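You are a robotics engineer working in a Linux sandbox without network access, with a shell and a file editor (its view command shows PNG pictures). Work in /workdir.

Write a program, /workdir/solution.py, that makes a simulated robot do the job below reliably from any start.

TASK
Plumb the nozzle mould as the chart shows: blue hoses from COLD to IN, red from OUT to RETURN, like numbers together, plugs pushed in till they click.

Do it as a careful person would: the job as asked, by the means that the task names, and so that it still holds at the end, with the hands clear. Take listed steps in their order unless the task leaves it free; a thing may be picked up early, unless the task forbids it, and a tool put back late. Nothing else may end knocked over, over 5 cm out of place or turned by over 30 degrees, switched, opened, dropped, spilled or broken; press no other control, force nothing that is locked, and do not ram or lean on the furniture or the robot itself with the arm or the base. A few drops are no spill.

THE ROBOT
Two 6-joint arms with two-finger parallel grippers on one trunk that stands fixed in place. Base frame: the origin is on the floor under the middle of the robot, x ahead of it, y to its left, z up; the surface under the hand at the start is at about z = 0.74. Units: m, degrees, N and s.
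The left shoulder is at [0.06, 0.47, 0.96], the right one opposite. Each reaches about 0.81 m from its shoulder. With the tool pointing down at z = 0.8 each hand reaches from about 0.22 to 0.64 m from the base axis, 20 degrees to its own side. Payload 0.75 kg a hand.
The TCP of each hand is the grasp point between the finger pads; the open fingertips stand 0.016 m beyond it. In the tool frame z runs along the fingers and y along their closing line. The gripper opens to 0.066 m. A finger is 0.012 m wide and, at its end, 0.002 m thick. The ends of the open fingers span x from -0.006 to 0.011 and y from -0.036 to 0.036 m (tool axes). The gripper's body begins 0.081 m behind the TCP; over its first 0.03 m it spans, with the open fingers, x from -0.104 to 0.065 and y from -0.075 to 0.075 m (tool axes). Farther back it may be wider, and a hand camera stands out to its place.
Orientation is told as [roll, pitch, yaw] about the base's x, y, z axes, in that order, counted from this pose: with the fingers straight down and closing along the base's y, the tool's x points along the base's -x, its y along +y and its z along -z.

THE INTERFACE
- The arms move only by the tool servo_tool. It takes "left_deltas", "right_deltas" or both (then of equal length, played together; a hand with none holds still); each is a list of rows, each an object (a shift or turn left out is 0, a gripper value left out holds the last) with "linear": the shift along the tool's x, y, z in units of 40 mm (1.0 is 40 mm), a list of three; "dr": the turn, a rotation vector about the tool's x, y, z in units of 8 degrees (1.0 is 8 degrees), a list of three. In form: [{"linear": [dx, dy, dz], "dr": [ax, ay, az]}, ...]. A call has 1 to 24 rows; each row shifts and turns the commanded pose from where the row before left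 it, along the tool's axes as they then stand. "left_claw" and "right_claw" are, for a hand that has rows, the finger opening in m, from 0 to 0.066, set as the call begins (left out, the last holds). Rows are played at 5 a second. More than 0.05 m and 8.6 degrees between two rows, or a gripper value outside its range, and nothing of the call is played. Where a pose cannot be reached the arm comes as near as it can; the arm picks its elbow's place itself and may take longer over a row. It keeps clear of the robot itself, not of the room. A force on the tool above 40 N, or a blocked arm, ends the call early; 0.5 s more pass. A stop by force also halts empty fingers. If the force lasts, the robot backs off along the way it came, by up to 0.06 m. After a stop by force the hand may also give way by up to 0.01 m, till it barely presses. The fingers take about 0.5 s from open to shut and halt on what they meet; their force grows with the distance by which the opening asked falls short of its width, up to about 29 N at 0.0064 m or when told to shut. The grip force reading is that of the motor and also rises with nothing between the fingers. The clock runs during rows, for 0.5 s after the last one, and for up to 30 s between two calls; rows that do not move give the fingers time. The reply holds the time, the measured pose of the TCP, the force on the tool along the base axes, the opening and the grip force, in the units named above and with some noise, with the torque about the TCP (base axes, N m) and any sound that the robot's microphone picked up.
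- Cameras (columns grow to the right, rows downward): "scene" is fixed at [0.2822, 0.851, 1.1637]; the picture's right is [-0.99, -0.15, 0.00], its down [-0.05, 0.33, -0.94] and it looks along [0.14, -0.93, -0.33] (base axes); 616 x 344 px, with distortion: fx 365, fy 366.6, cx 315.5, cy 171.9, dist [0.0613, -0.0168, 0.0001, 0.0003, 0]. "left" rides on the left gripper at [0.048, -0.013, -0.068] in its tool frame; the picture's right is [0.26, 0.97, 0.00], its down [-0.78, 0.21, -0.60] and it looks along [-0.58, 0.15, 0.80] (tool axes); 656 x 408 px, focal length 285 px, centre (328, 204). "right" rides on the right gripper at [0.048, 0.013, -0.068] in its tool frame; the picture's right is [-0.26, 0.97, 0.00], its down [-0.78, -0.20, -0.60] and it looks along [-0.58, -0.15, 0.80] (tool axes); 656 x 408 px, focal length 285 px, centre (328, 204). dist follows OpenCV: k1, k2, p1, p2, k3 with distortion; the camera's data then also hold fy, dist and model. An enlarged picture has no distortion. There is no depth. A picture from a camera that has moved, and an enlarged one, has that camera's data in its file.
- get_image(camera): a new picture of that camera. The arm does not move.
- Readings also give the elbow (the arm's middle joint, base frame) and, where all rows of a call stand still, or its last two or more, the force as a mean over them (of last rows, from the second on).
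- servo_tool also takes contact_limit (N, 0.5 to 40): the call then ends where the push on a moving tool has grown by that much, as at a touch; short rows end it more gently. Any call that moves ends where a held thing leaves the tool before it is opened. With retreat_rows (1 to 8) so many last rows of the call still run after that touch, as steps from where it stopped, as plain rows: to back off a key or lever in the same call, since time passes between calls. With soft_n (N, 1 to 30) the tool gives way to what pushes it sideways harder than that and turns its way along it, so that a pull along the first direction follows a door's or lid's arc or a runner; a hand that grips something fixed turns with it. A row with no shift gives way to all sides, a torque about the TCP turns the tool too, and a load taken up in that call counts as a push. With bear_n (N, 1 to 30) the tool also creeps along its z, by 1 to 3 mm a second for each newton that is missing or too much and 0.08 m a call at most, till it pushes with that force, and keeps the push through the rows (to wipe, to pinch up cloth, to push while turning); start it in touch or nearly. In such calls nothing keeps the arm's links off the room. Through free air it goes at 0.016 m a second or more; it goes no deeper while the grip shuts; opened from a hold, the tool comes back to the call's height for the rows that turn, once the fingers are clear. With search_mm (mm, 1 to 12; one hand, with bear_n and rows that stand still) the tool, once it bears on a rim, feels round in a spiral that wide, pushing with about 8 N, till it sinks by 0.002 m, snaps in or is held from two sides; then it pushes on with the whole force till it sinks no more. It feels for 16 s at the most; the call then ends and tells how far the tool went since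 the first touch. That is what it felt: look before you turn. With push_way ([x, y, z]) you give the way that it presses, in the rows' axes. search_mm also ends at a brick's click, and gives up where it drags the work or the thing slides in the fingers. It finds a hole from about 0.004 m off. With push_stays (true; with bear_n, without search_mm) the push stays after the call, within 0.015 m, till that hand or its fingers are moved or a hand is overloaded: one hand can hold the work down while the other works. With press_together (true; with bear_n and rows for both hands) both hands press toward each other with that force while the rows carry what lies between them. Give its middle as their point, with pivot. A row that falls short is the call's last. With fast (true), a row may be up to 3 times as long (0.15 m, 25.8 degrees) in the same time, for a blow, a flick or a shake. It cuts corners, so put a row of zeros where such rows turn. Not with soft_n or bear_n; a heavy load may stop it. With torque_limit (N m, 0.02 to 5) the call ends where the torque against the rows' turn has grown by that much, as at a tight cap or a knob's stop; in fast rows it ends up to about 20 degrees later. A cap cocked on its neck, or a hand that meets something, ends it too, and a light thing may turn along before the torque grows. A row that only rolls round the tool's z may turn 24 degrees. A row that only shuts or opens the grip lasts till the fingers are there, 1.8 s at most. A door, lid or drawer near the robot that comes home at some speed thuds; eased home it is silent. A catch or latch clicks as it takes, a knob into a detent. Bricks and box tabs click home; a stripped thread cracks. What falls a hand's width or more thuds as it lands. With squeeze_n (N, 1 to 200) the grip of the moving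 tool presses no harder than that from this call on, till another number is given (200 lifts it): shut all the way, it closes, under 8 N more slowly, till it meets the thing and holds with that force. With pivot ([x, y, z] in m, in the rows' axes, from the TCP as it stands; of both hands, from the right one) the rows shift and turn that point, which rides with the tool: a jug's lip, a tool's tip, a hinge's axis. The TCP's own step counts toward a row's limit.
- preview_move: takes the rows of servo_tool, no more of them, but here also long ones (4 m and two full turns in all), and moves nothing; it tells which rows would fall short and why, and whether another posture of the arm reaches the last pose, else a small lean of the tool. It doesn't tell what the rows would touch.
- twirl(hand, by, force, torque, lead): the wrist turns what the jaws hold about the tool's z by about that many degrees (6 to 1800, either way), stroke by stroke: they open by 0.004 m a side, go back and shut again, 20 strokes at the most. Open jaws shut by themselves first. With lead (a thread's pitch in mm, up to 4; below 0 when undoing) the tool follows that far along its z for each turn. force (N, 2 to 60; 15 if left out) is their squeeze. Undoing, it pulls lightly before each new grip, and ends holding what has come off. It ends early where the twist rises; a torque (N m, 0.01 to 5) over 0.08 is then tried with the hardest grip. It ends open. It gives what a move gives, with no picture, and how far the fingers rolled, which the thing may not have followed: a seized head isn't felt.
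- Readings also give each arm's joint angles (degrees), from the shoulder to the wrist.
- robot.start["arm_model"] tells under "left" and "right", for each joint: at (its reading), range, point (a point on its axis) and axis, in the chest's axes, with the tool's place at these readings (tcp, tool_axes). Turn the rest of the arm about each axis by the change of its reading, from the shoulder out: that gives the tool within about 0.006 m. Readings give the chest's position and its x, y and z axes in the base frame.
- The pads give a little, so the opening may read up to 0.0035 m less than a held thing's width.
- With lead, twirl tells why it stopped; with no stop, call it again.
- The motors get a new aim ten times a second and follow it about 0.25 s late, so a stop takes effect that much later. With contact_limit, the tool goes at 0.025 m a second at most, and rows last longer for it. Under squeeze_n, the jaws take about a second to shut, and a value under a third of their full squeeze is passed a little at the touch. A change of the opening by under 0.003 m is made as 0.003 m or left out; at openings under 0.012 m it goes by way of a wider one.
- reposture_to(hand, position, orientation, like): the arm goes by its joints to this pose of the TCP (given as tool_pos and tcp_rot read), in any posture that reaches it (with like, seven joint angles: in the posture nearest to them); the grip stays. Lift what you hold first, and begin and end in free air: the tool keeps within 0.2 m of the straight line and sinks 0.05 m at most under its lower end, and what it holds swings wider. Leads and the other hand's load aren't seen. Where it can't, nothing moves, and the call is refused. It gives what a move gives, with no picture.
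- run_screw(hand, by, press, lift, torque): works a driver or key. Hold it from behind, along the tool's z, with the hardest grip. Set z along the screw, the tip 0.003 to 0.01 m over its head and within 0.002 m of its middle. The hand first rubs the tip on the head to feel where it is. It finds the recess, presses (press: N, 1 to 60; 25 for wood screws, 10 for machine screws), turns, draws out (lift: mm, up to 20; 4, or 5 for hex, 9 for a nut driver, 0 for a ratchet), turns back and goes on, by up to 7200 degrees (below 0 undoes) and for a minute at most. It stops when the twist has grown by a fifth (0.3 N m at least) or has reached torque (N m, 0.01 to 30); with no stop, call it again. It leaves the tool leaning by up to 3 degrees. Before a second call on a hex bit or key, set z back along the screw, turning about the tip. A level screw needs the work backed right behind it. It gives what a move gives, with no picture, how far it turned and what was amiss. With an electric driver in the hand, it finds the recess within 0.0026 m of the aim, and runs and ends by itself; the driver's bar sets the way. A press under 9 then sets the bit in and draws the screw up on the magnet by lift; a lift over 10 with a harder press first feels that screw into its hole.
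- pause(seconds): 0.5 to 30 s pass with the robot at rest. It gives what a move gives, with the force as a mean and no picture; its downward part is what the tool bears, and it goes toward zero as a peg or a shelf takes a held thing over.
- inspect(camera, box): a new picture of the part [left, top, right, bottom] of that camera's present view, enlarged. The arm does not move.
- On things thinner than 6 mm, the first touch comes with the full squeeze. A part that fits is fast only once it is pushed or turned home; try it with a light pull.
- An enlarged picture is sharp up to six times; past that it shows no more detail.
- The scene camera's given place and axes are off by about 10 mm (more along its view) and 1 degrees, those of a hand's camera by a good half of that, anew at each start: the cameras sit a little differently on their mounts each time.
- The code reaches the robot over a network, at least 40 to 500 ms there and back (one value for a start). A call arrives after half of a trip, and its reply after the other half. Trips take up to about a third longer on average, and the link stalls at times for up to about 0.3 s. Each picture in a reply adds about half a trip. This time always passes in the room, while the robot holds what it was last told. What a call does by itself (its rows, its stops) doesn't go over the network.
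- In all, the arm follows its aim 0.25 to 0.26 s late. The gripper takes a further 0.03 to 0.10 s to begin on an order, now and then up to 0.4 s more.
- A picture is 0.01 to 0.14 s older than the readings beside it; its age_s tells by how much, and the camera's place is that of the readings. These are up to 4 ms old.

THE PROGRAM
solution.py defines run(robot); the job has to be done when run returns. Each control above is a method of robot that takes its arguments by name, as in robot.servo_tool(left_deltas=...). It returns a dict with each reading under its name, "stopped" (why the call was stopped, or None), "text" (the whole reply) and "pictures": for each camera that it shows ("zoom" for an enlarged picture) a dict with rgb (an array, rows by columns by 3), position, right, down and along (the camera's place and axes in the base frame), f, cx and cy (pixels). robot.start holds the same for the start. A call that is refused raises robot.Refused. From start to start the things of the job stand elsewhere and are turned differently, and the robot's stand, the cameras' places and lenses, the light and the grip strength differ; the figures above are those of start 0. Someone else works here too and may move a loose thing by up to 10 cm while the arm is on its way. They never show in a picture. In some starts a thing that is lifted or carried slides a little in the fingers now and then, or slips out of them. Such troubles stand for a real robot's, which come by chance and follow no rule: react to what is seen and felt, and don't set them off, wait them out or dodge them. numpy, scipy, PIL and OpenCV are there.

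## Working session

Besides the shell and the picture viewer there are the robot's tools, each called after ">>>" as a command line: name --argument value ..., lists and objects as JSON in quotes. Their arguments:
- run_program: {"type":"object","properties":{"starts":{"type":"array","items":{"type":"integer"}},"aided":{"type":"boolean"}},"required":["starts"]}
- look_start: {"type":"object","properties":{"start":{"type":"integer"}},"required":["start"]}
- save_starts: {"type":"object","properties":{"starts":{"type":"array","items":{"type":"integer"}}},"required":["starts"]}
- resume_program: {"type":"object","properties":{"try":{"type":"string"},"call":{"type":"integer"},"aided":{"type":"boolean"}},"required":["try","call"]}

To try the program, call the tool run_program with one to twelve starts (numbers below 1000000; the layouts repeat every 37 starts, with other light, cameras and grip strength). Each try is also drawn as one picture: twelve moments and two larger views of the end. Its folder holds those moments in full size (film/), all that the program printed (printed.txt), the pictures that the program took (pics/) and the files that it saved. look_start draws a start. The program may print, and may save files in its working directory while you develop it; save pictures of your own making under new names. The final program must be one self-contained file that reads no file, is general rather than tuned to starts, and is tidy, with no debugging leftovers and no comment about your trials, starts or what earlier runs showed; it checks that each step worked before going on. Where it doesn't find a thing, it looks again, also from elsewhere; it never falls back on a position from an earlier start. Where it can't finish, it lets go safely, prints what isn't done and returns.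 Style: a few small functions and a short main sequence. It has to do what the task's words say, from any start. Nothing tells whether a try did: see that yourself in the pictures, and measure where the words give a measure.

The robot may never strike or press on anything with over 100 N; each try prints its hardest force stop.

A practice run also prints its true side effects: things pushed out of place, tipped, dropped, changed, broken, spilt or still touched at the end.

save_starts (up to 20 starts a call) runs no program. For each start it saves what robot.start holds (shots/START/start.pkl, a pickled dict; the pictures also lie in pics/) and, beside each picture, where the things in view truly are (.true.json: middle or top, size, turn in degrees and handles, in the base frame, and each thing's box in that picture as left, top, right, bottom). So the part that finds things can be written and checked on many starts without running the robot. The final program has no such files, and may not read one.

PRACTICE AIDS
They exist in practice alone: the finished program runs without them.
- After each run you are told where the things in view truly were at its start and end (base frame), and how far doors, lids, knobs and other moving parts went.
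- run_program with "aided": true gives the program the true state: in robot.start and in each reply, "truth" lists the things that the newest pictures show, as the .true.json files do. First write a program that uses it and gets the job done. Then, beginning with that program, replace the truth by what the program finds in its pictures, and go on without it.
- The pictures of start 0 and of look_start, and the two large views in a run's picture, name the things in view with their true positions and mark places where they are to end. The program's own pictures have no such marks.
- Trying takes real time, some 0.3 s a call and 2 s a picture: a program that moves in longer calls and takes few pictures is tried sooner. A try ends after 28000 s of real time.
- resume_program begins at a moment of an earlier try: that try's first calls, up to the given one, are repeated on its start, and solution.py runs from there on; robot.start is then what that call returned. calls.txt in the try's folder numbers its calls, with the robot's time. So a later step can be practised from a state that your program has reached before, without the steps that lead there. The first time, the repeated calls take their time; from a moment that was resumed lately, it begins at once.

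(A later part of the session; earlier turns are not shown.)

```bash
cd /workdir; cat src/e_hand.py src/d_hoses.py
```

```text
# ---------------------------------------------------------------- Taking hold

# Points on the hand with its fingers ajar, in the tool's axes; the first four are the fingertips.
HAND = np.array([(x, sign * y, z) for x, y, z in [
    (0, 13, 16), (10, 13, 16), (-7, 21, 0), (14, 21, 0), (-16, 30, -20), (-16, 13, -20), (20, 30, -20),
    (-28, 37, -48), (-28, 15, -48), (32, 37, -45), (-22, 76, -74), (-22, 50, -74), (-22, 20, -74), (22, 76, -74),
    (0, 76, -74), (-33, 76, -100), (-33, 30, -100), (-100, 31, -95), (-113, 31, -120), (-62, 31, -112), (60, 22, -70)]
    for sign in (1, -1)]) / 1000
GRIP_POINT, GRIP_AT = np.array([0, 0, 0.0105]), -0.009      # this point of the tool goes to this place on a plug
HOVER, LOW, CARRY_Z = 0.05, 0.022, TABLE + 0.095            # two heights over a grasp, and one for carrying


def holding(middle, axis, pitch, roll):
    """The tool's pose for holding a plug, with the fingertips at most just touching the table."""
    R = attitude(axis, pitch, roll)
    p = middle + GRIP_AT * axis - R @ GRIP_POINT
    return p + R[:, 2] / R[2, 2] * max(0, TABLE - 0.0015 - (p + HAND[:4] @ R.T)[:, 2].min()), R


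def strain(arm, station, p, R):
    """Zero for an easy pose with room to spare, 100 or more for one that will not do."""
    ease, room = arm.ease(p, R), station.clearance(p + HAND @ R.T)
    return max(0, 20 - ease) + 3 * max(0, 10 - ease) + 3000 * max(0, 0.008 - room) + 100 * (ease < 3 or room < 0.002)


def intrusion(p, R, points):
    """How deep the fingers, taken as one wedge, cut into any of these points as they come down to a pose."""
    x, y, z = np.moveaxis((points[:, None] - p - np.arange(0, 0.06, 0.005)[:, None] * UP) @ R, -1, 0)
    back = 0.016 - z
    depths = [back, 0.013 + 0.4 * back - np.abs(y), 0.008 + 0.35 * back - np.abs(x - 0.003)]
    return np.min(depths, axis=0).max(initial=-1)


def effort(arm, station, p, R, others):
    """Like strain, for reaching down to a pose between the points of other hoses."""
    back, tilted = arm.run_up(p + HOVER * UP, R, -UP)
    poses = (p, R), (p + HOVER * UP, R), (back - (HOVER - LOW) * UP, tilted)
    return max(strain(arm, station, *pose) for pose in poses) + 9000 * max(0, intrusion(p, R, others) + 0.006)


def holds(station, plug, socket, others):
    """The arm, pitch and two rolls that could take a plug from where it lies to a socket, each with its cost."""
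    axis = station.frame(socket[0])[0]
    seat = station.place(socket) - FRONT * axis
    for arm, pitch in itertools.product(station.arms, (15, 20, 25, 30, 35)):
        askew = np.degrees(np.arccos(unit((seat - arm.points[0]) * [1, 1, 0]) @ axis))
        put, put_roll = min((strain(arm, station, *holding(seat, axis, pitch, roll)) + abs(roll) / 2, roll)
                            for roll in (0, -12, 12, -24, 24))
        for roll in (0, -7, 7, -14, 14) if put < 100 else ():
            take = effort(arm, station, *holding(plug.middle, plug.axis, pitch, roll), others)
            if take < 100:
                leaning = roll ** 2 / 7 + abs(pitch - 24) / 3 + max(0, askew - 35)
                yield take + put + leaning, (arm, pitch, roll, put_roll)


def within_reach(arm, p, R):
    """Whether the arm can come down to a pose, with some room to its own body."""
    return arm.can_go((p + 0.1 * UP, R), (p - 0.012 * UP, R), (p - [0.012, 0, 0.012], R))


def has_plug(arm):
    return abs(arm.width() - 0.015) < 0.0025


def hover(arm, p, R):
    """Brings the fingers, ajar, over a pose; gives the arm's lag there, or None."""
    if not arm.go((p + 0.1 * UP - 0.02 * unit(R[:, 2] * [1, 1, 0]), R), claw=AJAR):
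        return None
    lag = arm.glide(p + HOVER * UP, R, -UP)
    return None if arm.reply["stopped"] else lag


def descend(arm, p, R, lag):
    """Goes on down to a pose, and stops pressing if it meets the table; False if something is in the way."""
    for _ in range(3):
        lag = arm.glide(p + LOW * UP, R, -UP, lag)
        miss = arm.pose()[0] - p - LOW * UP
        note('  glide', miss * 1e3, np.degrees(lag))
        if miss[2] > 0.007:
            return False
        if np.linalg.norm(miss) < 0.0015:
            break
    arm.slide(p, R, lag)
    note('  down', (arm.pose()[0] - p) * 1e3)
    short = arm.pose()[0][2] - p[2]
    if short > 0.001:
        arm.slide(p + short * UP, R, lag)
    return short < 0.009


def pick(arm, plug, pitch, roll):
    """Looks at a loose plug from close by and, if it still lies there, grasps it.

    Gives its middle and axis in the tool's axes, or None."""
    lag, before = hover(arm, *holding(plug.middle, plug.axis, pitch, roll)), plug.middle
    if lag is None:
        return None
    share = plug.locate(zoom(arm, plug.middle, 270), (0.004, 0.004, 0.002, 0.12, 0.04))
    note('hover', round(share, 2), (plug.middle - before) * 1e3, plug.middle * 1e3)
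    there = share > 0.45 and np.linalg.norm(plug.middle - before) < 0.012
    if not (there and descend(arm, *holding(plug.middle, plug.axis, pitch, roll), lag)):
        return None
    arm.grip(SHUT)
    p, R = arm.pose()
    note('  grip', arm.width() * 1e3, arm.reply[arm.hand + '_gripper_force'], R.T @ (plug.middle - p) * 1e3)
    return (R.T @ (plug.middle - p) * [1, 0, 1], unit(R.T @ plug.axis * [1, 0, 1])) if has_plug(arm) else None


def tug(arm, hose, start, goal):
    """Takes a hose at one pose, lifts it a little and lays it down at another."""
    lag = hover(arm, *start)
    if lag is None or not descend(arm, *start, lag):
        return
    arm.grip(SHUT)
    note('  pinch', arm.width() * 1e3)
    if 0.004 < arm.width() < 0.012:
        arm.go(*((p + 0.018 * UP, R) for p, R in (start, goal)), goal, step=0.008)
        if hose.far.socket:
            # A bent hose would lean on the outer finger, ride up with it and whip away; so that finger gives way.
            p, R = goal
            out = R[:, 1] * np.sign(R[:, 1] @ (start[0] - (hose.plug.middle + hose.far.middle) / 2))
            arm.go((p + 0.016 * out, R), (p + 0.03 * out + 0.005 * UP, R), (p + 0.045 * out + 0.04 * UP, R),
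                   step=0.005, claw=OPEN)


def let_go(arm):
    """Opens the fingers and draws them back, or straight up if there is no room for that."""
    arm.grip(CLEAR)
    p, R = arm.pose()
    if not arm.go((p - 0.04 * R[:, 2], R), (p - 0.08 * R[:, 2] + 0.04 * UP, R), step=0.015):
        arm.go((arm.pose()[0] + 0.1 * UP, R), step=0.015)
    arm.sync()


# ---------------------------------------------------------------- Plugging in

DIP = 0.1           # a level push makes the arm rise, so it is aimed down by this slope
SINK = 0.0005       # the tip sinks by this much as it slides in
LEAD = 0.072        # a command much farther from the hand than this counts as a blocked arm
# Force (N) and slope of each push: straight and ever harder, then rocking up and down.
PUSHES = [(12, 0), (14, 0), (16, 0), (18, 0), (20, 0), (21, 0), (22, 0), (23, 0), (24, 0),
          (24, -0.2), (24, 0.2), (26, -0.3), (26, 0.3), (26, 0), (28, -0.2), (28, 0.2), (29, 0)]


class Delivery:
    """A held plug on its way into a socket."""

    def __init__(self, arm, station, plug, held, socket, roll):
        self.arm, self.station, self.plug, self.held, self.socket, self.roll = arm, station, plug, held, socket, roll
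        self.axis, self.place = station.frame(socket[0])[0], station.place(socket)
        self.source, self.lag = arm.pose(), SAG

    def presenting(self, depth, offset=0.0):
        """The tool's pose that puts the plug along the socket, with its tip this deep."""
        middle, own = self.held
        R = attitude(self.axis, 0, self.roll) @ attitude(FINGERS_DOWN @ own, 0).T @ FINGERS_DOWN
        return self.place + depth * self.axis + offset - R @ (middle + TIP * own), R

    def tip(self):
        """Where the tip is from the socket's mouth: how deep, to the left and up."""
        p, R = self.arm.pose()
        return self.station.frame(self.socket[0]) @ (p + R @ (self.held[0] + TIP * self.held[1]) - self.place)

    def over(self, p, R):
        """A pose at carrying height over p, drawn back from the sockets."""
        return np.r_[(p - max(0, (p - self.place) @ self.axis + 0.07) * self.axis)[:2], CARRY_Z], R

    def carry(self):
        """Lifts the plug over the other hoses and brings it in front of the socket; False if it did not get there."""
        p, R = self.source
        return self.arm.go((p + 0.025 * UP, R), self.over(p, R), self.over(*self.presenting(-0.045)), step=0.02)

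    def put_back(self):
        p, R = self.source
        self.arm.go(self.over(*self.arm.pose()), self.over(p, R), (p + 0.03 * UP, R), (p + 0.01 * UP, R), step=0.015)

    def look(self):
        """Sees how the plug sits in the fingers now; gives the view, or None if the plug is not found there."""
        p, R = self.arm.pose()
        plug, view = self.plug, zoom(self.arm, p + R @ (self.held[0] + 0.013 * self.held[1]), 280)
        for scale in 1, 2.5:
            plug.middle, plug.axis = p + R @ self.held[0], R @ self.held[1]
            share = plug.locate(view, (0.003 * scale, 0.0007, 0.0025 * scale, 0.015, 0.12 * scale), held=True)
            note('look', round(share, 2), (R.T @ (plug.middle - p) - self.held[0]) * 1e3, np.degrees(R.T @ plug.axis - self.held[1]))
            if share > 0.5:
                self.held = R.T @ (plug.middle - p), R.T @ plug.axis
                return view
        return None

    def line_up(self):
        """Looks at the plug and the socket together; False if the plug is not held so that it can go in."""
        arm = self.arm
        p, R = self.presenting(-0.024, (0.004 - 0.03 * self.held[1][2]) * UP)     # low enough to bare the socket
        self.lag = arm.glide(p - 0.007 * arm.side * R[:, 1], R, self.axis)
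        view = has_plug(arm) and self.look()
        if not view:
            return False
        seen, share = self.station.refine(view, self.socket)
        note('socket', round(share, 2), (seen - self.place) * 1e3)
        if share > 0.3:
            self.place = seen + SINK * UP
        note('strain', round(arm.ease(*self.presenting(TIP - FRONT))), round(strain(arm, self.station, *self.presenting(TIP - FRONT))))
        return strain(arm, self.station, *self.presenting(TIP - FRONT)) < 100

    def press(self, force, rows, learn=0.0, slope=0.0):
        """Bends the soft joints so that the tip pushes in with this force, and steers the plug level and straight."""
        arm, q, (depth, aside, _) = self.arm, self.arm.joints(), self.tip()
        left = np.cross(UP, self.axis)
        astray = arm.aim(*self.presenting(depth, aside * left)) - q
        self.lag = self.lag + learn * astray
        J, lever = arm.jacobian(q), self.place + (depth - 0.004) * self.axis - arm.pose()[0]
        along, across = (J.T @ np.r_[way, np.cross(lever, way)] / STIFFNESS
                         for way in (self.axis + (slope - DIP) * UP, left))
        most = LEAD / np.linalg.norm(J[:3, 0])
        side = (np.clip(force * along[0], -most, most) - force * along[0]) / across[0]
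        arm.play(list(np.linspace(arm.command, q + astray + self.lag + force * along + side * across, rows + 1)[1:]))
        note('  push', force, round(side), self.tip() * 1e3, np.degrees(arm.pose()[1] @ self.held[1] - self.axis)[1:], arm.reply[arm.hand + '_ft_force'], arm.sounds[-1], (arm.reply['stopped'] or '')[30:55])

    def enter(self):
        """Brings the tip before the hole until it arrives true, then slides it in; False on a miss."""
        for _ in range(8):
            self.lag = self.arm.glide(*self.presenting(-0.002), self.axis, self.lag)
            note('  glide', self.tip() * 1e3, np.degrees(self.lag))
            if np.linalg.norm(self.tip()[1:]) < 0.0007:
                break
        self.arm.slide(*self.presenting(0.002), self.lag, step=0.0015)
        note('  enter', self.tip() * 1e3)
        for force in 5, 9:
            self.press(force, 3)
        return self.tip()[0] > 0.0016

    def click(self):
        """Pushes till the plug is heard to snap in, then eases off; False if it was not heard."""
        lag, sounds = self.lag, self.arm.sounds
        self.place = self.place + self.tip()[2] * UP
        sounds.clear()
        for force, slope in PUSHES:
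            self.press(force, 2, 0.5, slope)
            depth, aside, up = self.tip()
            on_rim, slipping = force >= 20 and depth < 0.005, np.hypot(aside, up) > 0.005 or depth > 0.02
            if "snap" in "".join(sounds) or on_rim or slipping:
                break
        self.arm.play([self.arm.joints()] * 2)
        self.lag = lag
        return "snap" in "".join(sounds)

    def seat(self):
        """Pushes the entered plug home, with a new grip if need be. Gives "home", "loose" or, if it is out, None."""
        for _ in range(3):
            if self.click():
                return "home"
            seen, (depth, aside, up) = self.look(), self.tip()
            note('seat', self.tip() * 1e3)
            if not seen or depth < 0.004 or np.hypot(aside, up) > 0.003:
                return None
            self.arm.grip(AJAR)
            self.arm.grip(SHUT)
            self.look()
        return "loose"

    def finish(self):
        """Gives "home" or "loose" for a plug left in the socket, None for one that was lost or put back."""
        for _ in range(4 if self.carry() else 0):
            if not self.line_up():
                break
            state = self.enter() and self.seat()
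            if state:
                return state
            self.arm.slide(*self.presenting(-0.015), self.lag - 1.2 * self.arm.drag)
        if self.arm.width() > 0.004:
            self.put_back()
        return None


# ---------------------------------------------------------------- Plugs and hoses

# A plug along its axis, from its middle: brass nose, coloured body, steel ferrule, then the hose.
TIP, FRONT, REAR, NECK = 0.019, 0.005, -0.019, -0.027
NOSE_R, BODY_R, FERRULE_R, HOSE_R = 0.0039, 0.0079, 0.0056, 0.0045
HOSE_LENGTH, LINKS, STITCH = 0.356, 28, 0.004       # a hose is traced in links and kept as points a stitch apart
SLANTS = [(0.0, 0, -10), (0.04, 25, 5), (-0.08, -25, -20)]      # for views of the table: shift, yaw and pitch


def plug_outline(middle, axis, colour, view):
    """The edges of a plug as the view sees them."""
    eye = view.origin - middle
    near = unit(eye - (eye @ axis) * axis)
    side, parts = np.cross(axis, near), []
    flanks = [("brass", NOSE_R, (0.013, TIP - 0.0015)), (colour, BODY_R, (REAR + 0.002, FRONT - 0.001))]
    for (name, radius, ends), sign in itertools.product(flanks, (1, -1)):
        out = unit(sign * side + near * radius / (eye @ near))
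        parts += [(name, middle + s * axis + radius * out, out, axis) for s in np.linspace(*ends, 7)]
    rims = [("brass", NOSE_R, TIP - 0.001, 1), (colour, BODY_R, FRONT - 0.0003, 1),
            (colour, FERRULE_R, REAR, -1), ("any", FERRULE_R, NECK, 1)]
    if view.f / np.linalg.norm(eye) > 3000:
        rims += [("any", BODY_R, REAR + 0.0012, -1), ("any", BODY_R - 0.0009, REAR, -1)]
    for (name, radius, s, way), angle in itertools.product(rims, np.linspace(-1.2, 1.2, 11)):
        half = -1 if s > 0 and eye @ axis > s else 1
        out = half * np.cos(angle) * near + np.sin(angle) * side
        parts.append((name, middle + s * axis + radius * out, way * axis, np.cross(axis, out)))
    return [np.array(column) for column in zip(*parts)]


class Plug:
    """A hose's end: where its middle is, where its nose points, and the socket that it is in."""

    def __init__(self, colour, middle, axis, socket=None, hidden=False):
        self.colour, self.middle, self.axis, self.socket, self.hidden = colour, middle, axis, socket, hidden

    def explains(self, view, spot):
        """Whether a spot in a view is this plug's nose."""
        nose = self.middle + 0.012 * self.axis
        return np.linalg.norm(view.point(spot, nose[2]) - nose) < 0.008

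    def refine(self, views):
        """Fits the plug to its edges in views from afar; gives the share of them that were found."""
        guess = np.r_[self.middle, np.arctan2(self.axis[1], self.axis[0]), np.arcsin(self.axis[2])]
        x, share = fit_outline(views, lambda x, view: plug_outline(x[:3], heading(*x[3:]), self.colour, view),
                               guess, np.array([0.003, 0.003, 0.0004, 0.1, 0.04]), (0.003, 0.002, 0.001))
        self.middle, self.axis = x[:3], heading(*x[3:])
        return share

    def locate(self, view, spread, held=False):
        """Finds the plug in a close view; gives the share of its edges that were found.

        spread tells how far it may be off: along, across and up, in yaw and in pitch."""
        middle, axis, spread = self.middle, self.axis, np.array(spread)
        tool = view.arm.chain(view.q + view.arm.errors[:6])[1]
        side = unit(tool[:, 1] - (tool[:, 1] @ axis) * axis)
        frame = np.array([axis, side, np.cross(axis, side)])
        outline = plug_outline(middle, axis, self.colour, view)
        shown = (outline[1] - middle) @ side * np.sign(view.mount[0][1]) < (0.006 if held else np.inf)
        names, points = outline[0][shown], outline[1][shown] - middle
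        ways = view.across(outline)[1][shown] * view.f / np.linalg.norm(view.origin - middle)

        def moved(x):
            return middle + x[..., :3] @ frame, Rotation.from_rotvec(x[..., 3:] @ [frame[2], -side]).as_matrix()

        def shape(x, view):
            at, turned = moved(x)
            return [column[shown] for column in plug_outline(at, turned @ axis, self.colour, view)]

        random, best, stride = np.random.default_rng(0), np.zeros((1, 5)), spread
        for blur in 0.0014, 0.0008, 0.0005, 0.0003:
            x = best[random.integers(len(best), size=5000)] + random.normal(size=(5000, 5)) * stride
            middles, turns = moved(x)
            pixels = view.pixel(middles[:, None] + points @ turns.transpose(0, 2, 1))
            best = x[np.argsort(((x / spread) ** 2).sum(1) / 2 - view.contrast(names, pixels, blur * ways).sum(1))[:60]]
            stride = np.minimum(spread / 2, blur * np.array([1, 0.5, 0.7, 25, 35]))
        x, share = fit_outline([view], shape, np.zeros(5), spread, (0.0004, 0.0003), best[0])
        self.middle, self.axis = moved(x)[0], moved(x)[1] @ axis
        return share


class Hose:
    """An unfinished hose: the plug that goes in next, the other one, and the course from tip to tip.

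    doubt is a cost for how unsure it is that the two belong together."""

    def __init__(self, plug, far, course, doubt, under):
        self.plug, self.far, self.doubt, self.under = plug, far, doubt, under
        course = np.vstack([plug.middle + TIP * plug.axis, course, far.middle + TIP * far.axis])
        run = np.r_[0, np.cumsum(np.linalg.norm(np.diff(course, axis=0), axis=1))]
        self.course = np.column_stack([np.interp(np.arange(0, run[-1], STITCH), run, column) for column in course.T])


def pairings(ends, costs):
    """All ways to pair ends up, with their costs; an end that stays single is paired with itself."""
    if not ends:
        yield 0.0, []
    for other in ends:
        for cost, pairs in pairings([end for end in ends[1:] if end != other], costs):
            yield cost + costs[ends[0], other], [(ends[0], other), *pairs]


class Scan:
    """Views of the table from above, and what they show of one colour's hoses."""

    def __init__(self, views, colour, station):
        self.views, self.colour, self.other = views, colour, "red" if colour == "blue" else "blue"
        for view in views:
            coloured = view.maps[colour] > 0.25
            dark = view.maps["light"] < 0.42 * np.percentile(view.maps["light"], 85)
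            hidden = np.uint8(dark & ~coloured & (view.maps["brass"] < 0.2))
            hidden = cv2.morphologyEx(hidden, cv2.MORPH_OPEN, np.ones((11, 11)))
            hidden = cv2.dilate(hidden | (view.maps[self.other] > 0.3), np.ones((5, 5)))
            for corners in station.faces():
                cv2.fillConvexPoly(hidden, cv2.convexHull(np.int32(view.pixel(corners).clip(-2000, 2000))), 1)
            inside, outside = (cv2.distanceTransform(np.uint8(m), cv2.DIST_L2, 5) for m in (coloured, ~coloured))
            view.maps["depth"] = np.where(hidden, np.nan, cv2.GaussianBlur(inside - outside, (0, 0), 0.7))
            view.maps["seen"] = np.where(hidden, np.nan, 1.0)

    def likeness(self, middles, axes):
        """How well the views agree with a plug at each of these poses, up to 1 for one that lies flat."""
        marks = [("brass", 1, 3, [(s, 0, NOSE_R / 2) for s in (0.011, 0.014, 0.017)]),
                 (self.colour, 1, 3, [(s, t, 0.004) for s in (-0.015, -0.007, 0.002) for t in (-0.005, 0, 0.005)]),
                 (self.colour, 0, 1, [(-0.0225, 0, FERRULE_R)]),
                 (self.colour, 1, 1, [(s, 0, 0.002) for s in (-0.031, -0.037)]),
                 (self.colour, 0, 1, [(s, t, 0) for s in (-0.007, 0.014) for t in (-0.011, 0.011)])]
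        frames = np.stack([axes, unit(np.cross(UP, axes)), np.broadcast_to(UP, axes.shape)], axis=1)
        score = 0
        for name, wanted, weight, points in marks:
            pixels = [(view, view.pixel(middles[:, None] + np.array(points) @ frames)) for view in self.views]
            values = np.array([view.sample(name, at) * view.sample("seen", at) for view, at in pixels])
            agree = 1 - np.abs(np.clip((values - 0.1) / 0.2, 0, 1) - wanted)
            score += weight * ((np.nansum(agree, 0) + 0.02) / (np.isfinite(agree).sum(0) + 0.1)).mean(1)
        lift = np.abs(middles[:, 2] - TABLE - BODY_R)
        return score / 9 - 0.05 * np.tanh(lift / 0.004) - lift - 0.1 * np.abs(axes[:, 2])

    def noses(self):
        """The brassy spots that lie next to the hoses' colour, each with its view."""
        for view in self.views:
            near = cv2.dilate(np.uint8(view.maps[self.colour] > 0.25), np.ones((21, 21)))
            brassy = np.uint8(view.maps["brass"] * view.maps["seen"] > 0.2)
            _, _, stats, spots = cv2.connectedComponentsWithStats(brassy)
            for spot in spots[1:][stats[1:, cv2.CC_STAT_AREA] >= 8]:
                if near[int(spot[1]), int(spot[0])]:
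                    yield view, spot

    def guesses(self):
        """Poses that a plug may have whose nose is one of the brassy spots, the likeliest first."""
        poses = [(yaw, rise, height, back) for yaw in np.radians(np.arange(0, 360, 8)) for back in (0.011, 0.014)
                 for height in (0.008, 0.012, 0.017, 0.023, 0.03, 0.038, 0.046) for rise in (-0.25, 0, 0.25, 0.5)
                 if height > 0.007 + 0.028 * rise]
        yaws, rises, heights, backs = np.array(poses).T
        axes, found = heading(yaws, rises).T, []
        for view, spot in self.noses():
            middles = view.point(spot, TABLE + heights[:, None]) - backs[:, None] * axes
            scores = self.likeness(middles, axes)
            found += [(scores[k], middles[k], axes[k], view, spot) for k in np.argsort(-scores)[:20]]
        return [guess for score, *guess in sorted(found, key=lambda guess: -guess[0]) if score > 0.65]

    def plugs(self):
        """The loose plugs, the surest first."""
        tried, fitted, plugs = [], [], []
        for middle, axis, view, spot in self.guesses():
            if all(np.linalg.norm(np.r_[middle, axis / 60] - other) > 0.008 for other in tried):
                tried.append(np.r_[middle, axis / 60])
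                plug = Plug(self.colour, middle, axis)
                share = plug.refine(self.views)
                fitted.append((share + self.likeness(plug.middle[None], plug.axis[None])[0], plug, view, spot))
        for score, plug, view, spot in sorted(fitted, key=lambda entry: -entry[0]):
            known = any(other.explains(view, spot) or np.linalg.norm(plug.middle - other.middle) < 0.013
                        for other in plugs)
            if score > 1.4 and not known:
                plugs.append(plug)
        return plugs

    def is_crossed(self, course):
        """Whether most views show a hose of the other colour on top of some point of a course."""
        values = np.array([view.sample(self.other, view.pixel(course)) for view in self.views])
        return np.any((values > 0.25).sum(0) > 0.6 * (np.isfinite(values).sum(0) + 0.1))

    def absence(self, points):
        """How far the views put each point off a hose's middle line: 0 on it, 1 at its edge."""
        off = np.array([1 - view.sample("depth", view.pixel(points)) / view.f / HOSE_R
                        * ((points - view.origin) @ view.axes[:, 2]) for view in self.views])
        off = np.clip(off, 0, 2) ** 2
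        return (np.nansum(off, 0) + 0.02) / (np.isfinite(off).sum(0) + 0.1)

    def follow(self, plug, steps):
        """The likeliest courses of a hose from a plug on: their costs, points and last directions."""
        bends, climbs = (np.radians(a.ravel()) for a in np.meshgrid(np.arange(-24, 25, 3), [-10, -4, 0, 4, 10]))
        paths = (plug.middle + NECK * plug.axis)[None, None]
        yaw, rise = np.array([np.arctan2(-plug.axis[1], -plug.axis[0])]), np.array([np.arcsin(-plug.axis[2])])
        cost, curve = np.zeros(1), np.zeros(1)
        for _ in range(steps):
            parent = np.repeat(np.arange(len(cost)), len(bends))
            bend, climb = np.tile(bends, len(cost)), np.tile(climbs, len(cost))
            yaw, rise, curve = yaw[parent] + bend, rise[parent] + climb, curve[parent]
            points = paths[parent, -1] + HOSE_LENGTH / LINKS * heading(yaw, rise).T
            lift = points[:, 2] - TABLE - HOSE_R
            cost = cost[parent] + ((bend - curve) / 0.08) ** 2 + (climb / 0.15) ** 2 + 12 * self.absence(points)
            cost += ((lift - lift.clip(0, 0.06)) / 0.003) ** 2 + 20 * lift
            cells = np.round(np.column_stack([points / [0.002, 0.002, 0.004], yaw / 0.08])) @ [1, 1e3, 1e6, 1e9]
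            order = np.argsort(cost)[:6000]
            keep = order[np.sort(np.unique(cells[order], return_index=True)[1])[:400]]
            paths = np.concatenate([paths[parent[keep]], points[keep, None]], axis=1)
            cost, yaw, rise, curve = cost[keep], yaw[keep], rise[keep], (0.7 * curve + 0.3 * bend)[keep]
        return cost, paths, heading(yaw, rise).T

    def links(self, plugs):
        """For each two plugs, the cost and the course of the likeliest hose between them."""
        halves, costs, courses = [self.follow(plug, LINKS // 2) for plug in plugs], {}, {}
        for i, j in itertools.combinations(range(len(plugs)), 2):
            (cost_i, paths_i, ways_i), (cost_j, paths_j, ways_j) = halves[i], halves[j]
            cost = (cost_i[:, None] + cost_j + cdist(paths_i[:, -1], paths_j[:, -1], "sqeuclidean") / 0.003 ** 2
                    + cdist(ways_i, -ways_j, "sqeuclidean") / 0.15 ** 2)
            a, b = np.unravel_index(cost.argmin(), cost.shape)
            costs[i, j] = np.inf if plugs[i].socket and plugs[j].socket else cost[a, b]
            courses[i, j] = np.vstack([paths_i[a], paths_j[b, -2::-1]])
        return costs, courses

    def hoses(self, plugs, count, outward):
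        """Joins plugs up to hoses, of which there are count. Of a loose hose, the end that lies outward comes last."""
        costs, courses = self.links(plugs)
        costs.update({(i, i): 45 if len(plugs) < 2 * count else 150 for i in range(len(plugs))})
        ranked = sorted(pairings(list(range(len(plugs))), costs), key=lambda way: way[0])
        note('scan', self.colour, len(plugs), [(round(cost), pairs) for cost, pairs in ranked[:2]])
        note('plugs', [(p.middle, p.axis, p.socket) for p in plugs])
        for i, j in ranked[0][1]:
            a, b, course = plugs[i], plugs[j], courses.get((i, j))
            if i == j:
                cost, course, way = (part[0] for part in self.follow(a, LINKS))
                b = Plug(self.colour, course[-1] - NECK * way, way, hidden=True)
                if cost > 200 and not a.socket:
                    continue
            if a.socket or (not b.socket and (a.middle - b.middle) @ outward > 0):
                a, b, course = b, a, course[::-1]
            margin = min([cost for cost, pairs in ranked if (i, j) not in pairs], default=np.inf) - ranked[0][0]
            yield Hose(a, b, course, 8 * max(0, 20 - margin) if b.socket else 0, self.is_crossed(course))


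def find_hoses(station, row):
    """Traces the unfinished hoses of a row's colour; looks from other sides as well while a plug is missing."""
    colour = COLOURS[row]
    (arm, other), inner, outer = (station.arms, IN, COLD) if colour == "blue" else (station.arms[::-1], OUT, RETURN)
    ahead, outward = station.frame(inner)[0], station.frame(inner)[1] * arm.side
    count = sum((outer, number) not in station.filled for number in range(3))
    seated = [Plug(colour, station.place(socket) - FRONT * ahead, ahead, socket) for socket in station.filled
              if socket[0] == inner and partner(socket) not in station.filled]
    other.park()
    arm.grip(OPEN)
    views = []
    for shift, yaw, pitch in SLANTS:
        for aside in -0.02, 0.1, 0.22, 0.34, 0.46:
            target = station.middle() - 0.13 * ahead - 0.045 * UP + (aside + shift) * outward
            if look_at(arm, target, 0.42, station.rows[inner, 3] + np.radians(yaw), pitch):
                views.append(zoom(arm, target - 0.03 * ahead, 410))
        scan = Scan(views, colour, station)
        hoses = list(scan.hoses((seated + scan.plugs())[:8], count, outward))
        if sum(not (hose.plug.hidden or hose.far.hidden) for hose in hoses) >= count:
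            break
    return hoses
```

```bash
cd /workdir; cat src/b_view.py src/c_station.py; cat dev/footer.py dev/resume.py dev/exp12.py dev/seq.py dev/lib.py dev/sumr.py
```

```text
# ---------------------------------------------------------------- The hands' cameras

LENS, SIGHT = np.array([0.048, 0.0, -0.068]), np.array([-0.58, 0.0, 0.815])     # in the tool's axes


class View:
    """A hand camera's picture, as maps of how blue, red and brassy each pixel is."""

    def __init__(self, arm, box=None):
        robot = arm.robot
        reply = robot.get_image(camera=arm.hand) if box is None else robot.inspect(camera=arm.hand, box=box)
        picture = next(iter(reply["pictures"].values()))
        self.arm, self.q = arm, arm.joints()
        p, R = arm.chain(self.q)[:2]
        axes = Rotation.from_matrix(np.column_stack([picture[k] for k in ("right", "down", "along")]))
        self.mount = R.T @ (picture["position"] - p), R.T @ axes.as_matrix()
        self.f, self.centre = picture["f"], np.array([picture["cx"], picture["cy"]]) - 0.5
        self.size = np.array(picture["rgb"].shape[1::-1])
        rgb = cv2.GaussianBlur(picture["rgb"] / arm.white, (0, 0), 0.7)
        (r, g, b), light = cv2.split(rgb), rgb.max(2)
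        colours = {"blue": np.minimum(b - r, 2 * (b - g)), "red": np.minimum(r - g, r - 2 * g + b),
                   "brass": np.minimum(r, g) - b}
        self.maps = {name: colour.clip(0) / (light + 25) for name, colour in colours.items()}
        self.maps.update(rgb=rgb, light=light, tone=np.log(rgb + 15))
        self.place(arm.errors)

    def place(self, errors):
        """Works out where the camera truly was."""
        p, R = self.arm.chain(self.q + errors[:6])[:2]
        self.origin, self.axes = p + R @ (self.mount[0] + errors[6:9]), R @ turn(errors[9:]) @ self.mount[1]

    def pixel(self, points):
        local = (points - self.origin) @ self.axes
        return local[..., :2] / np.maximum(local[..., 2:], 1e-3) * self.f + self.centre

    def point(self, pixel, height):
        """Where the line of sight through a pixel comes down to a height."""
        ray = self.axes @ np.r_[(pixel - self.centre) / self.f, 1.0]
        return self.origin + ray * (height - self.origin[2]) / min(ray[2], -1e-3)

    def sample(self, name, pixels):
        """A map's values at pixels; nan outside the picture."""
        image, count = self.maps[name], pixels.size // 2
        places = np.resize(np.float32(pixels), (count // 256 + 1, 256, 2))
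        values = cv2.remap(np.float32(image), places, None, cv2.INTER_LINEAR, borderValue=[np.nan] * 4)
        return values.reshape(-1, *image.shape[2:])[:count].reshape(pixels.shape[:-1] + image.shape[2:])

    def across(self, outline):
        """The pixels of an outline's points, and the way out across it at each."""
        _, points, outward, tangents = outline
        pixels = self.pixel(points)
        ways = unit(self.pixel(points + 1e-4 * tangents) - pixels)[:, ::-1] * [1, -1]
        return pixels, ways * np.sign(((self.pixel(points + 1e-4 * outward) - pixels) * ways).sum(1, keepdims=True))

    def contrast(self, names, pixels, steps):
        """How clear an edge, of any kind or of the named colour, lies between a step before each pixel and beyond."""
        inner, outer = pixels - steps, pixels + steps
        contrast = np.tanh(np.linalg.norm(self.sample("tone", inner) - self.sample("tone", outer), axis=-1) / 0.5)
        for name in set(names) - {"any"}:
            own = names == name
            drop = self.sample(name, inner[..., own, :]) - self.sample(name, outer[..., own, :])
            contrast[..., own] += np.tanh(drop.clip(0) / 0.25)
        return np.nan_to_num(contrast)

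    def edges(self, outline, reach):
        """For each point of an outline: the nearest edge of its kind, the way across it, and whether there is one."""
        pixels, ways = self.across(outline)
        reach, blur = reach * self.f / np.linalg.norm(outline[1][0] - self.origin) + 1, 1.5 + self.f / 1200
        steps = np.arange(-2 * int(reach), 2 * int(reach) + 1)[:, None] / 2
        contrast = self.contrast(outline[0], pixels + steps[..., None] * ways, blur * ways)
        best = np.argmax(contrast * (1 - 0.3 * np.abs(steps) / reach), axis=0)
        pixels = pixels + steps[best] * ways
        lines = pixels + np.linspace(-1.4, 1.4, 11)[:, None, None] * blur * ways
        colours = np.nan_to_num(self.sample("rgb", lines))
        colours -= colours[-1]
        inside = ((colours * colours[0]).sum(2) / ((colours[0] ** 2).sum(1) + 1)).clip(0, 1).mean(0)
        return pixels + 3 * blur * (inside[:, None] - 0.5) * ways, ways, contrast[best, np.arange(len(best))] > 0.3

    def rings(self):
        """The middles of the whole brass rings."""
        outlines, tree = cv2.findContours(np.uint8(self.maps["brass"] > 0.2), cv2.RETR_CCOMP, cv2.CHAIN_APPROX_NONE)
        for i, outline in enumerate(outlines):
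            inner, parent = cv2.moments(outline), tree[0, i, 3]
            if parent >= 0 and inner["m00"] > 4:
                outer = cv2.moments(outlines[parent])
                a, b = (np.array([m["m10"], m["m01"]]) / m["m00"] for m in (outer, inner))
                if inner["m00"] > 0.08 * outer["m00"] and np.linalg.norm(a - b) < 0.06 * outer["m00"] ** 0.5:
                    yield a


def fit_outline(views, outline, guess, spread, reaches, start=None):
    """Moves outline(x, view) onto the edges in the views; gives x and the share of it that the best view confirms.

    An outline is a list of colours, points, outward ways and tangents."""
    def misses(x):
        return [((view.pixel(outline(x, view)[1]) - edge) * across).sum(1)[ok] / (0.6 + view.f / 1000)
                for view, (edge, across, ok) in zip(views, found)]

    x = np.array(guess if start is None else start, float)
    for reach in reaches:
        found = [view.edges(outline(x, view), reach) for view in views]
        if not any(ok.any() for _, _, ok in found):
            return x, 0.0
        x = fit(lambda x: np.concatenate(misses(x)), guess, spread, x, 2)
    return x, max(np.sum(np.abs(miss) < 1.5) for miss in misses(x)) / len(found[0][2])


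def look_at(arm, target, distance, yaw, pitch, roll=0):
    """Aims the hand's camera at target through the open fingers, leaning as the arm's reach requires."""
    leans = sorted(itertools.product(range(-20, 41, 10), range(-40, 41, 10)), key=lambda lean: np.hypot(*lean))
    for back, aside in leans:
        R = attitude(heading(yaw), pitch + back, roll + aside)
        p = target - R @ (LENS + distance * SIGHT)
        if p[2] > TABLE + 0.09 and arm.ease(p, R) > 8:
            return arm.go((p, R))
    return False


def zoom(arm, target, width):
    """An enlarged view, so many pixels wide, round the place where the hand's camera should see target."""
    arm.whole_view = arm.whole_view or View(arm)
    whole = copy.copy(arm.whole_view)
    whole.q = arm.joints()
    whole.place(arm.errors)
    half = whole.size * width / whole.size[0] / 2
    middle = np.clip(whole.pixel(target), half, whole.size - half)
    return View(arm, np.r_[middle - half, middle + half].round().astype(int).tolist())


# ---------------------------------------------------------------- The mould and the two blocks

ROWS = ["COLD", "IN", "OUT", "RETURN"]                      # three sockets each, numbered from left to right
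COLD, IN, OUT, RETURN = range(4)
COLOURS = ["blue", "blue", "red", "red"]                    # of each row's labels and hoses
ROW_PLACES = np.array([0.315, 0.0675, -0.0675, -0.315])     # to the left of the mould's middle
SPACING, SOCKET_Z, HEXAGON = 0.045, TABLE + 0.05, 0.0115
# Boxes round a row's middle: inwards, to the left and upwards.
BLOCK = [(0, 0.045), (-0.073, 0.073), (-0.05, 0.06)]
FLANGE = [(-0.004, 0.05), (-0.093, 0.093), (-0.05, -0.034)]
MOULD = [(0, 0.13), (-0.087, 0.087), (-0.05, 0.085)]
LABELS = [(0, 0.001), (-0.07, 0.07), (-0.015, 0.035)]
# Views of a row: distance, yaw, pitch and roll.
TOUR = [(0.3, 0, 0, 0), (0.26, 35, 10, 25), (0.25, 0, 25, 0), (0.26, -35, 10, -25), (0.3, 0, 30, 30), (0.3, 0, 30, -30)]


def partner(socket):
    """The socket that the chart joins to this one; a socket is a row and a place in it."""
    return [IN, COLD, RETURN, OUT][socket[0]], socket[1]


class Station:
    """The rows of sockets, each with a middle and a heading, fitted together with the arms' errors."""

    def __init__(self, arms):
        self.arms, self.sightings, self.rows = arms, [], None
        self.filled = {}            # for each socket with a plug in it, whether that has clicked

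    def middle(self):
        return self.rows[[IN, OUT], :3].mean(0)

    def frame(self, row):
        """The ways inwards, to the left and upwards."""
        yaw = self.rows[row, 3]
        return np.array([heading(yaw), heading(yaw + np.pi / 2), UP])

    def sockets(self, row):
        return self.rows[row, :3] + np.outer([1, 0, -1], SPACING * self.frame(row)[1])

    def place(self, socket):
        return self.sockets(socket[0])[socket[1]]

    def arc(self, socket):
        """Points on the near half of a hose that hangs from this socket towards its partner."""
        t = np.linspace(0, 0.5, 50)[:, None]
        mouth, out = self.place(socket), -self.frame(socket[0])[0]
        span = self.place(partner(socket)) - mouth
        bow = 0.032 * out + t * (1 - t) * (0.45 * out - 0.12 * UP) + t * t * (3 - 2 * t) * span
        return mouth + np.vstack([np.arange(0, 0.032, 0.004)[:, None] * out, bow])

    def faces(self):
        """The corners of the coloured parts: the two blocks and the mould's labels."""
        for row, box in enumerate([BLOCK, LABELS, LABELS, BLOCK]):
            yield self.rows[row, :3] + np.array(list(itertools.product(*box))) @ self.frame(row)

    def clearance(self, points):
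        """How far the nearest of some points is from the blocks and the mould."""
        gaps = []
        for row, boxes in enumerate([[BLOCK, FLANGE], [MOULD], [MOULD], [BLOCK, FLANGE]]):
            local = (points - self.rows[row, :3]) @ self.frame(row).T
            gaps += [np.maximum(box[:, 0] - local, local - box[:, 1]).max(1).min() for box in np.array(boxes)]
        return min(gaps)

    def refine(self, view, socket):
        """Where a close view puts a socket, and the share of its hexagon's edge that was found."""
        angles = np.radians(np.arange(7) * 60)
        corners = HEXAGON * np.column_stack([0 * angles, np.sin(angles), np.cos(angles)]) @ self.frame(socket[0])
        sides = [("brass", a + share * (b - a), a + b, b - a)
                 for a, b in zip(corners, corners[1:]) for share in (0.25, 0.5, 0.75)]
        names, points, outward, tangents = map(np.array, zip(*sides))
        return fit_outline([view], lambda x, view: (names, x + points, unit(outward), unit(tangents)),
                           self.place(socket), np.array([0.0007, 0.002, 0.002]), (0.003, 0.001))

    def sight(self, view):
        """Keeps each row that the view shows whole; the colour under a socket or of its label tells the row."""
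        patch = np.array([[0, y, z] for y in np.linspace(-0.012, 0.012, 9) for z in (-0.003, 0, 0.003)])
        found = [[] for _ in ROWS]
        for pixel in view.rings():
            p = view.point(pixel, SOCKET_Z)
            for row, height in (COLD, -0.02), (RETURN, -0.02), (IN, 0.023), (OUT, 0.023):
                if np.mean(view.sample(COLOURS[row], view.pixel(p + patch + height * UP)) > 0.25) > 0.3:
                    found[row].append((p, pixel))
                    break
        for row, rings in enumerate(found):
            if len(rings) == 3:
                points, pixels = map(np.array, zip(*sorted(rings, key=lambda ring: -ring[0][1])))
                if np.allclose(np.linalg.norm(np.diff(points, axis=0), axis=1), SPACING, rtol=0.25):
                    self.sightings.append((view, row, pixels))
        view.maps.clear()

    def calibrate(self):
        """Fits rows, joint offsets and camera mounts to all sightings; gives the usual miss in radians."""
        def misses(x):
            errors, middle, yaw, shifts = x[:24].reshape(2, 12), x[24:27], x[27], x[28:].reshape(3, 4)
            self.rows = np.column_stack([middle + np.outer(ROW_PLACES, heading(yaw + np.pi / 2)), np.full(4, yaw)])
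            self.rows += shifts[[0, 1, 1, 2]]
            for arm, own in zip(self.arms, errors):
                arm.errors = own.copy()
            for view in {view for view, _, _ in self.sightings}:
                view.place(view.arm.errors)
            return np.ravel([(view.pixel(self.sockets(row)) - seen) / view.f for view, row, seen in self.sightings])

        middles = [view.point(seen[1], SOCKET_Z) - [0, ROW_PLACES[row], 0] for view, row, seen in self.sightings]
        guess = np.r_[np.zeros(24), np.median(middles, axis=0), np.zeros(13)]
        spread = np.r_[([0.015, 0.008, 0.008, 0.05, 0.03, 0.04] + [0.006] * 3 + [0.008] * 3) * 2,
                       0.1, 0.1, 0.001, 0.1, [0.001, 0.001, 0.0002, 0.004] * 3]
        x = fit(lambda x: misses(x) / 0.002, guess, spread)
        return np.median(np.abs(misses(x)))

    def survey(self, height):
        """Finds the rows from a height, then has each arm view its own two from several sides; False if in doubt."""
        self.sightings.clear()
        for y, arm in itertools.product((0.2, 0.32, 0.08, 0.44), self.arms):
            if not self.sightings:
                arm.go((np.array([0.28, y * arm.side, height]), attitude(heading(0), 10)))
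                self.sight(View(arm, [128, 80, 528, 330]))
                arm.park()
        if not self.sightings:
            return False
        for arm, rows in zip(self.arms, [(COLD, IN), (RETURN, OUT)]):
            for row in rows:
                self.calibrate()
                for distance, yaw, pitch, roll in TOUR:
                    if look_at(arm, self.rows[row, :3], distance, self.rows[row, 3] + np.radians(yaw), pitch, roll):
                        self.sight(View(arm, [168, 104, 488, 303]))
            arm.park()
        return self.calibrate() < 0.002


# ---- development harness ----
import pickle as _pk, time as _tm, traceback as _tb
np.set_printoptions(precision=4, suppress=True, linewidth=200)
class _Rec:
    def __init__(s, robot):
        s.r, s.start, s.Refused = robot, robot.start, robot.Refused
        s.log = [('start', {}, s.pack(robot.start))]
    def pack(s, r):
        r = {k: v for k, v in r.items() if k != 'text' or r.get('stopped') or 'short' in v or len(v) < 500}
        r['pictures'] = {k: {**p, 'rgb': cv2.imencode('.png', p['rgb'], [cv2.IMWRITE_PNG_COMPRESSION, 1])[1]} for k, p in (r.get('pictures') or {}).items()}
        return r
    def __getattr__(s, name):
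        def call(**k):
            try: r = getattr(s.r, name)(**k)
            except s.Refused as e:
                s.log.append((name, k, str(e))); print('REFUSED', name, str(e)[:200]); raise
            s.log.append((name, k, s.pack(r)))
            return r
        return call
def note(tag, *values):
    REC.log.append(('note', tag, values))
    with np.printoptions(precision=3 if tag == 'MOVE' else 1): _notes.write(' '.join([str(len(REC.log) - 1), tag, *map(str, values)]) + '\n'); _notes.flush()
_run = run
def run(robot):
    global REC, _notes
    _notes = open('notes.txt', 'w')
    REC = _Rec(robot); t = _tm.time(); c = _tm.process_time()
    try: _run(REC)
    except Exception: print(_tb.format_exc()[-1500:])
    finally: _pk.dump(REC.log, open('log.pkl', 'wb'))
    print('calls', len(REC.log), 'real', round(_tm.time() - t), 'cpu', round(_tm.process_time() - c))


def resumed(robot, tag):
    import glob
    L = _pk.load(open(glob.glob(f'/workdir/runs/{tag}')[0] + '/log.pkl', 'rb'))
    now, first = robot.start, dict(L[0][2])
    first['pictures'] = {k: {**p, 'rgb': cv2.imdecode(p['rgb'], 1)} for k, p in first['pictures'].items()}
    robot.start = first; robot.log[0] = L[0]
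    arms = [Arm(robot, hand) for hand in ("left", "right")]
    rows, errors = [r for n, k, r in L if n == 'note' and k == 'cal'][-1]
    station = Station(arms); station.rows = rows
    now = robot.pause(seconds=0.5)
    for arm, e in zip(arms, errors):
        arm.reply, arm.errors = now, e
        arm.sync(); View(arm)
    note('cal', rows, errors)
    return arms, station


def run(robot):
    arms, station = resumed(robot, TAG)
    L = _pk.load(open(f'/workdir/runs/{TAG}/log.pkl', 'rb'))
    for n, k, r in L[:IDX]:
        if n == 'note' and k == 'MOVE': sock = r[2]
        if n == 'note' and k == 'DONE' and r[0]: station.filled[sock] = True
    for rows in (IN, OUT), (COLD,), (RETURN,):
        fill(station, rows)
    for arm in arms:
        arm.park()
    report(station)
"montage of logged pictures: run start idx..."
from lib import *
L=load(*sys.argv[1:3]); P={i:p for i,c,p in pics(L)}; ims=[]
for w in map(int,sys.argv[4:]):
    i=min(P,key=lambda j:abs(j-w)); ims.append(upright(P[i]['rgb'],i))
show(ims,int(sys.argv[3]),(480,298))
import pickle,glob,sys,types,cv2,numpy as np,time
sys.path.insert(0,'/workdir/dev')
from grid import grid
np.set_printoptions(precision=4,suppress=True,linewidth=200)
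def unpack(r):
    if isinstance(r,dict) and r.get('pictures'):
        r=dict(r); r['pictures']={k:{**p,'rgb':cv2.imdecode(p['rgb'],1)} for k,p in r['pictures'].items()}
    return r
def rundir(run,start=None):
    return sorted(glob.glob(f'/workdir/runs/{int(run):03d}_start'+('*' if start is None else str(start))))[0]
def load(run,start=None): return pickle.load(open(rundir(run,start)+'/log.pkl','rb'))
def pics(L):
    for i,(n,k,r) in enumerate(L):
        if n in('get_image','inspect'): yield i,k['camera'],list(unpack(r)['pictures'].values())[0]
def show(ims,cols=3,size=None,name='a'):
    cv2.imwrite(f'/workdir/view/{name}.png',grid(ims,cols,size))
def upright(rgb,text='',flip=True):
    im=(rgb[::-1,::-1,::-1] if flip else rgb[...,::-1]).copy(); cv2.putText(im,str(text),(4,18),0,0.6,(0,255,255),1); return im
def source(parts='abcdef'):
    return ''.join(open(f).read() for f in sorted(glob.glob('/workdir/src/*.py')) if f.split('/')[-1][0] in parts)
class Fake:
    "serves one logged picture at a time"
    def __init__(s,L): s.L=L; s.start=unpack(L[0][2]); s.i=0
    def get_image(s,**k): return unpack(s.L[s.i][2])
    inspect=get_image
def view_at(View,arms,i):
    rb=arms[0].robot; L=rb.L; a=arms[L[i][1]['camera']=='right']
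    a.reply=next(r for n,k,r in L[i::-1] if isinstance(r,dict) and 'left_tool_pos' in r); rb.i=i
    v=View(a); v.i=i; v.rgb=list(rb.get_image()['pictures'].values())[0]['rgb']; return v
def setup(run,start,parts='abcde'):
    "namespace with arms and station as calibrated in that run"
    ns={'note':lambda *a:None}; exec(source(parts),ns)
    L=load(run,start); rb=Fake(L); arms=[ns['Arm'](rb,h) for h in('left','right')]
    st=ns['Station'](arms)
    cal=[r for n,k,r in L if n=='note' and k=='cal']
    if cal:
        st.rows=cal[-1][0]
        for a,e in zip(arms,cal[-1][1]): a.errors=e
    return ns,L,arms,st
def draw(v,outlines,scale=2,flip=True):
    im=cv2.resize(v.rgb[...,::-1],None,fx=scale,fy=scale,interpolation=cv2.INTER_CUBIC)
    for pts,col in outlines:
        for p in v.pixel(pts): cv2.circle(im,tuple(np.int32((p+0.5)*scale-0.5+0.5).clip(-5000,5000).tolist()),1,col,-1)
    return im[::-1,::-1].copy() if flip else im
def callno(run,start,idx,base=0):
    return base+sum(1 for n,k,r in load(run,start)[1:idx+1] if n!='note')
def scans(L):
    "for each scan: index of its note and of its pictures"
    out=[]; idx=[]
    for i,(n,k,r) in enumerate(L):
        if n in('get_image','inspect'): idx.append(i)
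        elif n=='note' and k=='scan':
            again=out and L[out[-1][0]][2][0]==r[0] and run_is_new(L,out[-1][0],i)
            out.append((i,(out[-1][1] if again else [])+idx)); idx=[]
        elif n=='note' and k in('cal','MOVE','DONE'): idx=[]
    return out
def true_hoses(L,idx,col):
    "hose centre -> set of its plugs' centres, from the truth beside the pictures idx"
    H={}
    for j in idx:
        cur=None
        for t in L[j][2].get('truth') or []:
            if t['name']==col+' hose':
                cur=next((k for k in H if np.linalg.norm(np.subtract(k,t['centre']))<0.004),tuple(t['centre'])); H.setdefault(cur,[])
            elif t['name']==col+' hose plug' and cur is not None:
                if all(np.linalg.norm(np.subtract(c,t['centre']))>0.004 for c in H[cur]): H[cur].append(t['centre'])
            elif 'plug' not in t['name']: cur=None
    return list(H.values())
def owner(H,m):
    d=[(np.linalg.norm(np.subtract(c,m)),h) for h,cs in enumerate(H) for c in cs]
    return min(d)[1] if d and min(d)[0]<0.016 else None

def run_is_new(L,a,b):
    "no gripper opening between two scan notes: the second adds views to the first"
    return not any(n=='servo_tool' and any('claw' in key for key in k) for n,k,r in L[a:b])
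import sys,glob,re
run=int(sys.argv[1]); starts=sys.argv[2:] or sorted((d.split('start')[-1] for d in glob.glob(f'/workdir/runs/{run:03d}_start*')),key=int)
for s in starts:
    try: T=open(f'/workdir/runs/{run:03d}_start{s}/notes.txt').read().splitlines()
    except Exception: continue
    out=[]; cur=None
    for l in T:
        w=l.split()
        if len(w)<2 or not w[0].isdigit(): continue
        if w[1]=='scan':
            c=[int(x) for x in re.findall(r'\((\d+), \[',l)]
            m=c[1]-c[0] if len(c)>1 else 0
            if (m<20 or int(w[3])%2) and not (out and out[-1].startswith('<') and out[-1].split()[1]==w[2][0]+w[3]): out.append(f'<{w[0]} {w[2][0]}{w[3]} m{m}>')
        elif w[1]=='MOVE': cur=dict(i=w[0],s=''.join(re.findall(r'\((\d), (\d)\)',l)[0]),e=0,f='',x='',st=0)
        elif w[1]=='TUG': out.append(f'{{{w[0]} TUG {w[2]}}}'); cur=dict(x='',st=0)
        elif w[1]=='pinch': out.append('p%.1f'%float(w[2]))
        elif w[1]=='enter': cur['e']+=1
        elif w[1]=='seat': cur['x']+='R'
        elif w[1]=='hover':
            cur['st']=1
            if float(w[2])<0.7: cur['x']+='h'+w[2]
        elif w[1]=='down': cur['st']=2
        elif w[1]=='grip':
            cur['st']=3
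            if not 12.5<float(w[2])<17.5: cur['x']+='g%.0f'%float(w[2])
        elif w[1]=='look' and float(w[2])<0.55: cur['x']+='l'
        elif w[1]=='push' and 'snap' in l: cur['f']=w[2]
        elif w[1]=='DONE':
            ok=w[2]=='home' and cur['e']<=2 and not cur['x'] and int(cur['f'] or 0)<25
            out.append(cur['s']+"'"*(cur['e']-1) if ok else f"[{cur['i']} {cur['s']} e{cur['e']} f{cur['f']} {cur['x']} {w[2]}{'' if w[2]=='home' else cur['st']}]")
        elif w[1].isupper() and w[1] not in('MOVE','DONE'): out.append(f'{{{w[0]} {" ".join(w[1:])[:60]}}}')
    print(s,':',' '.join(out))
```

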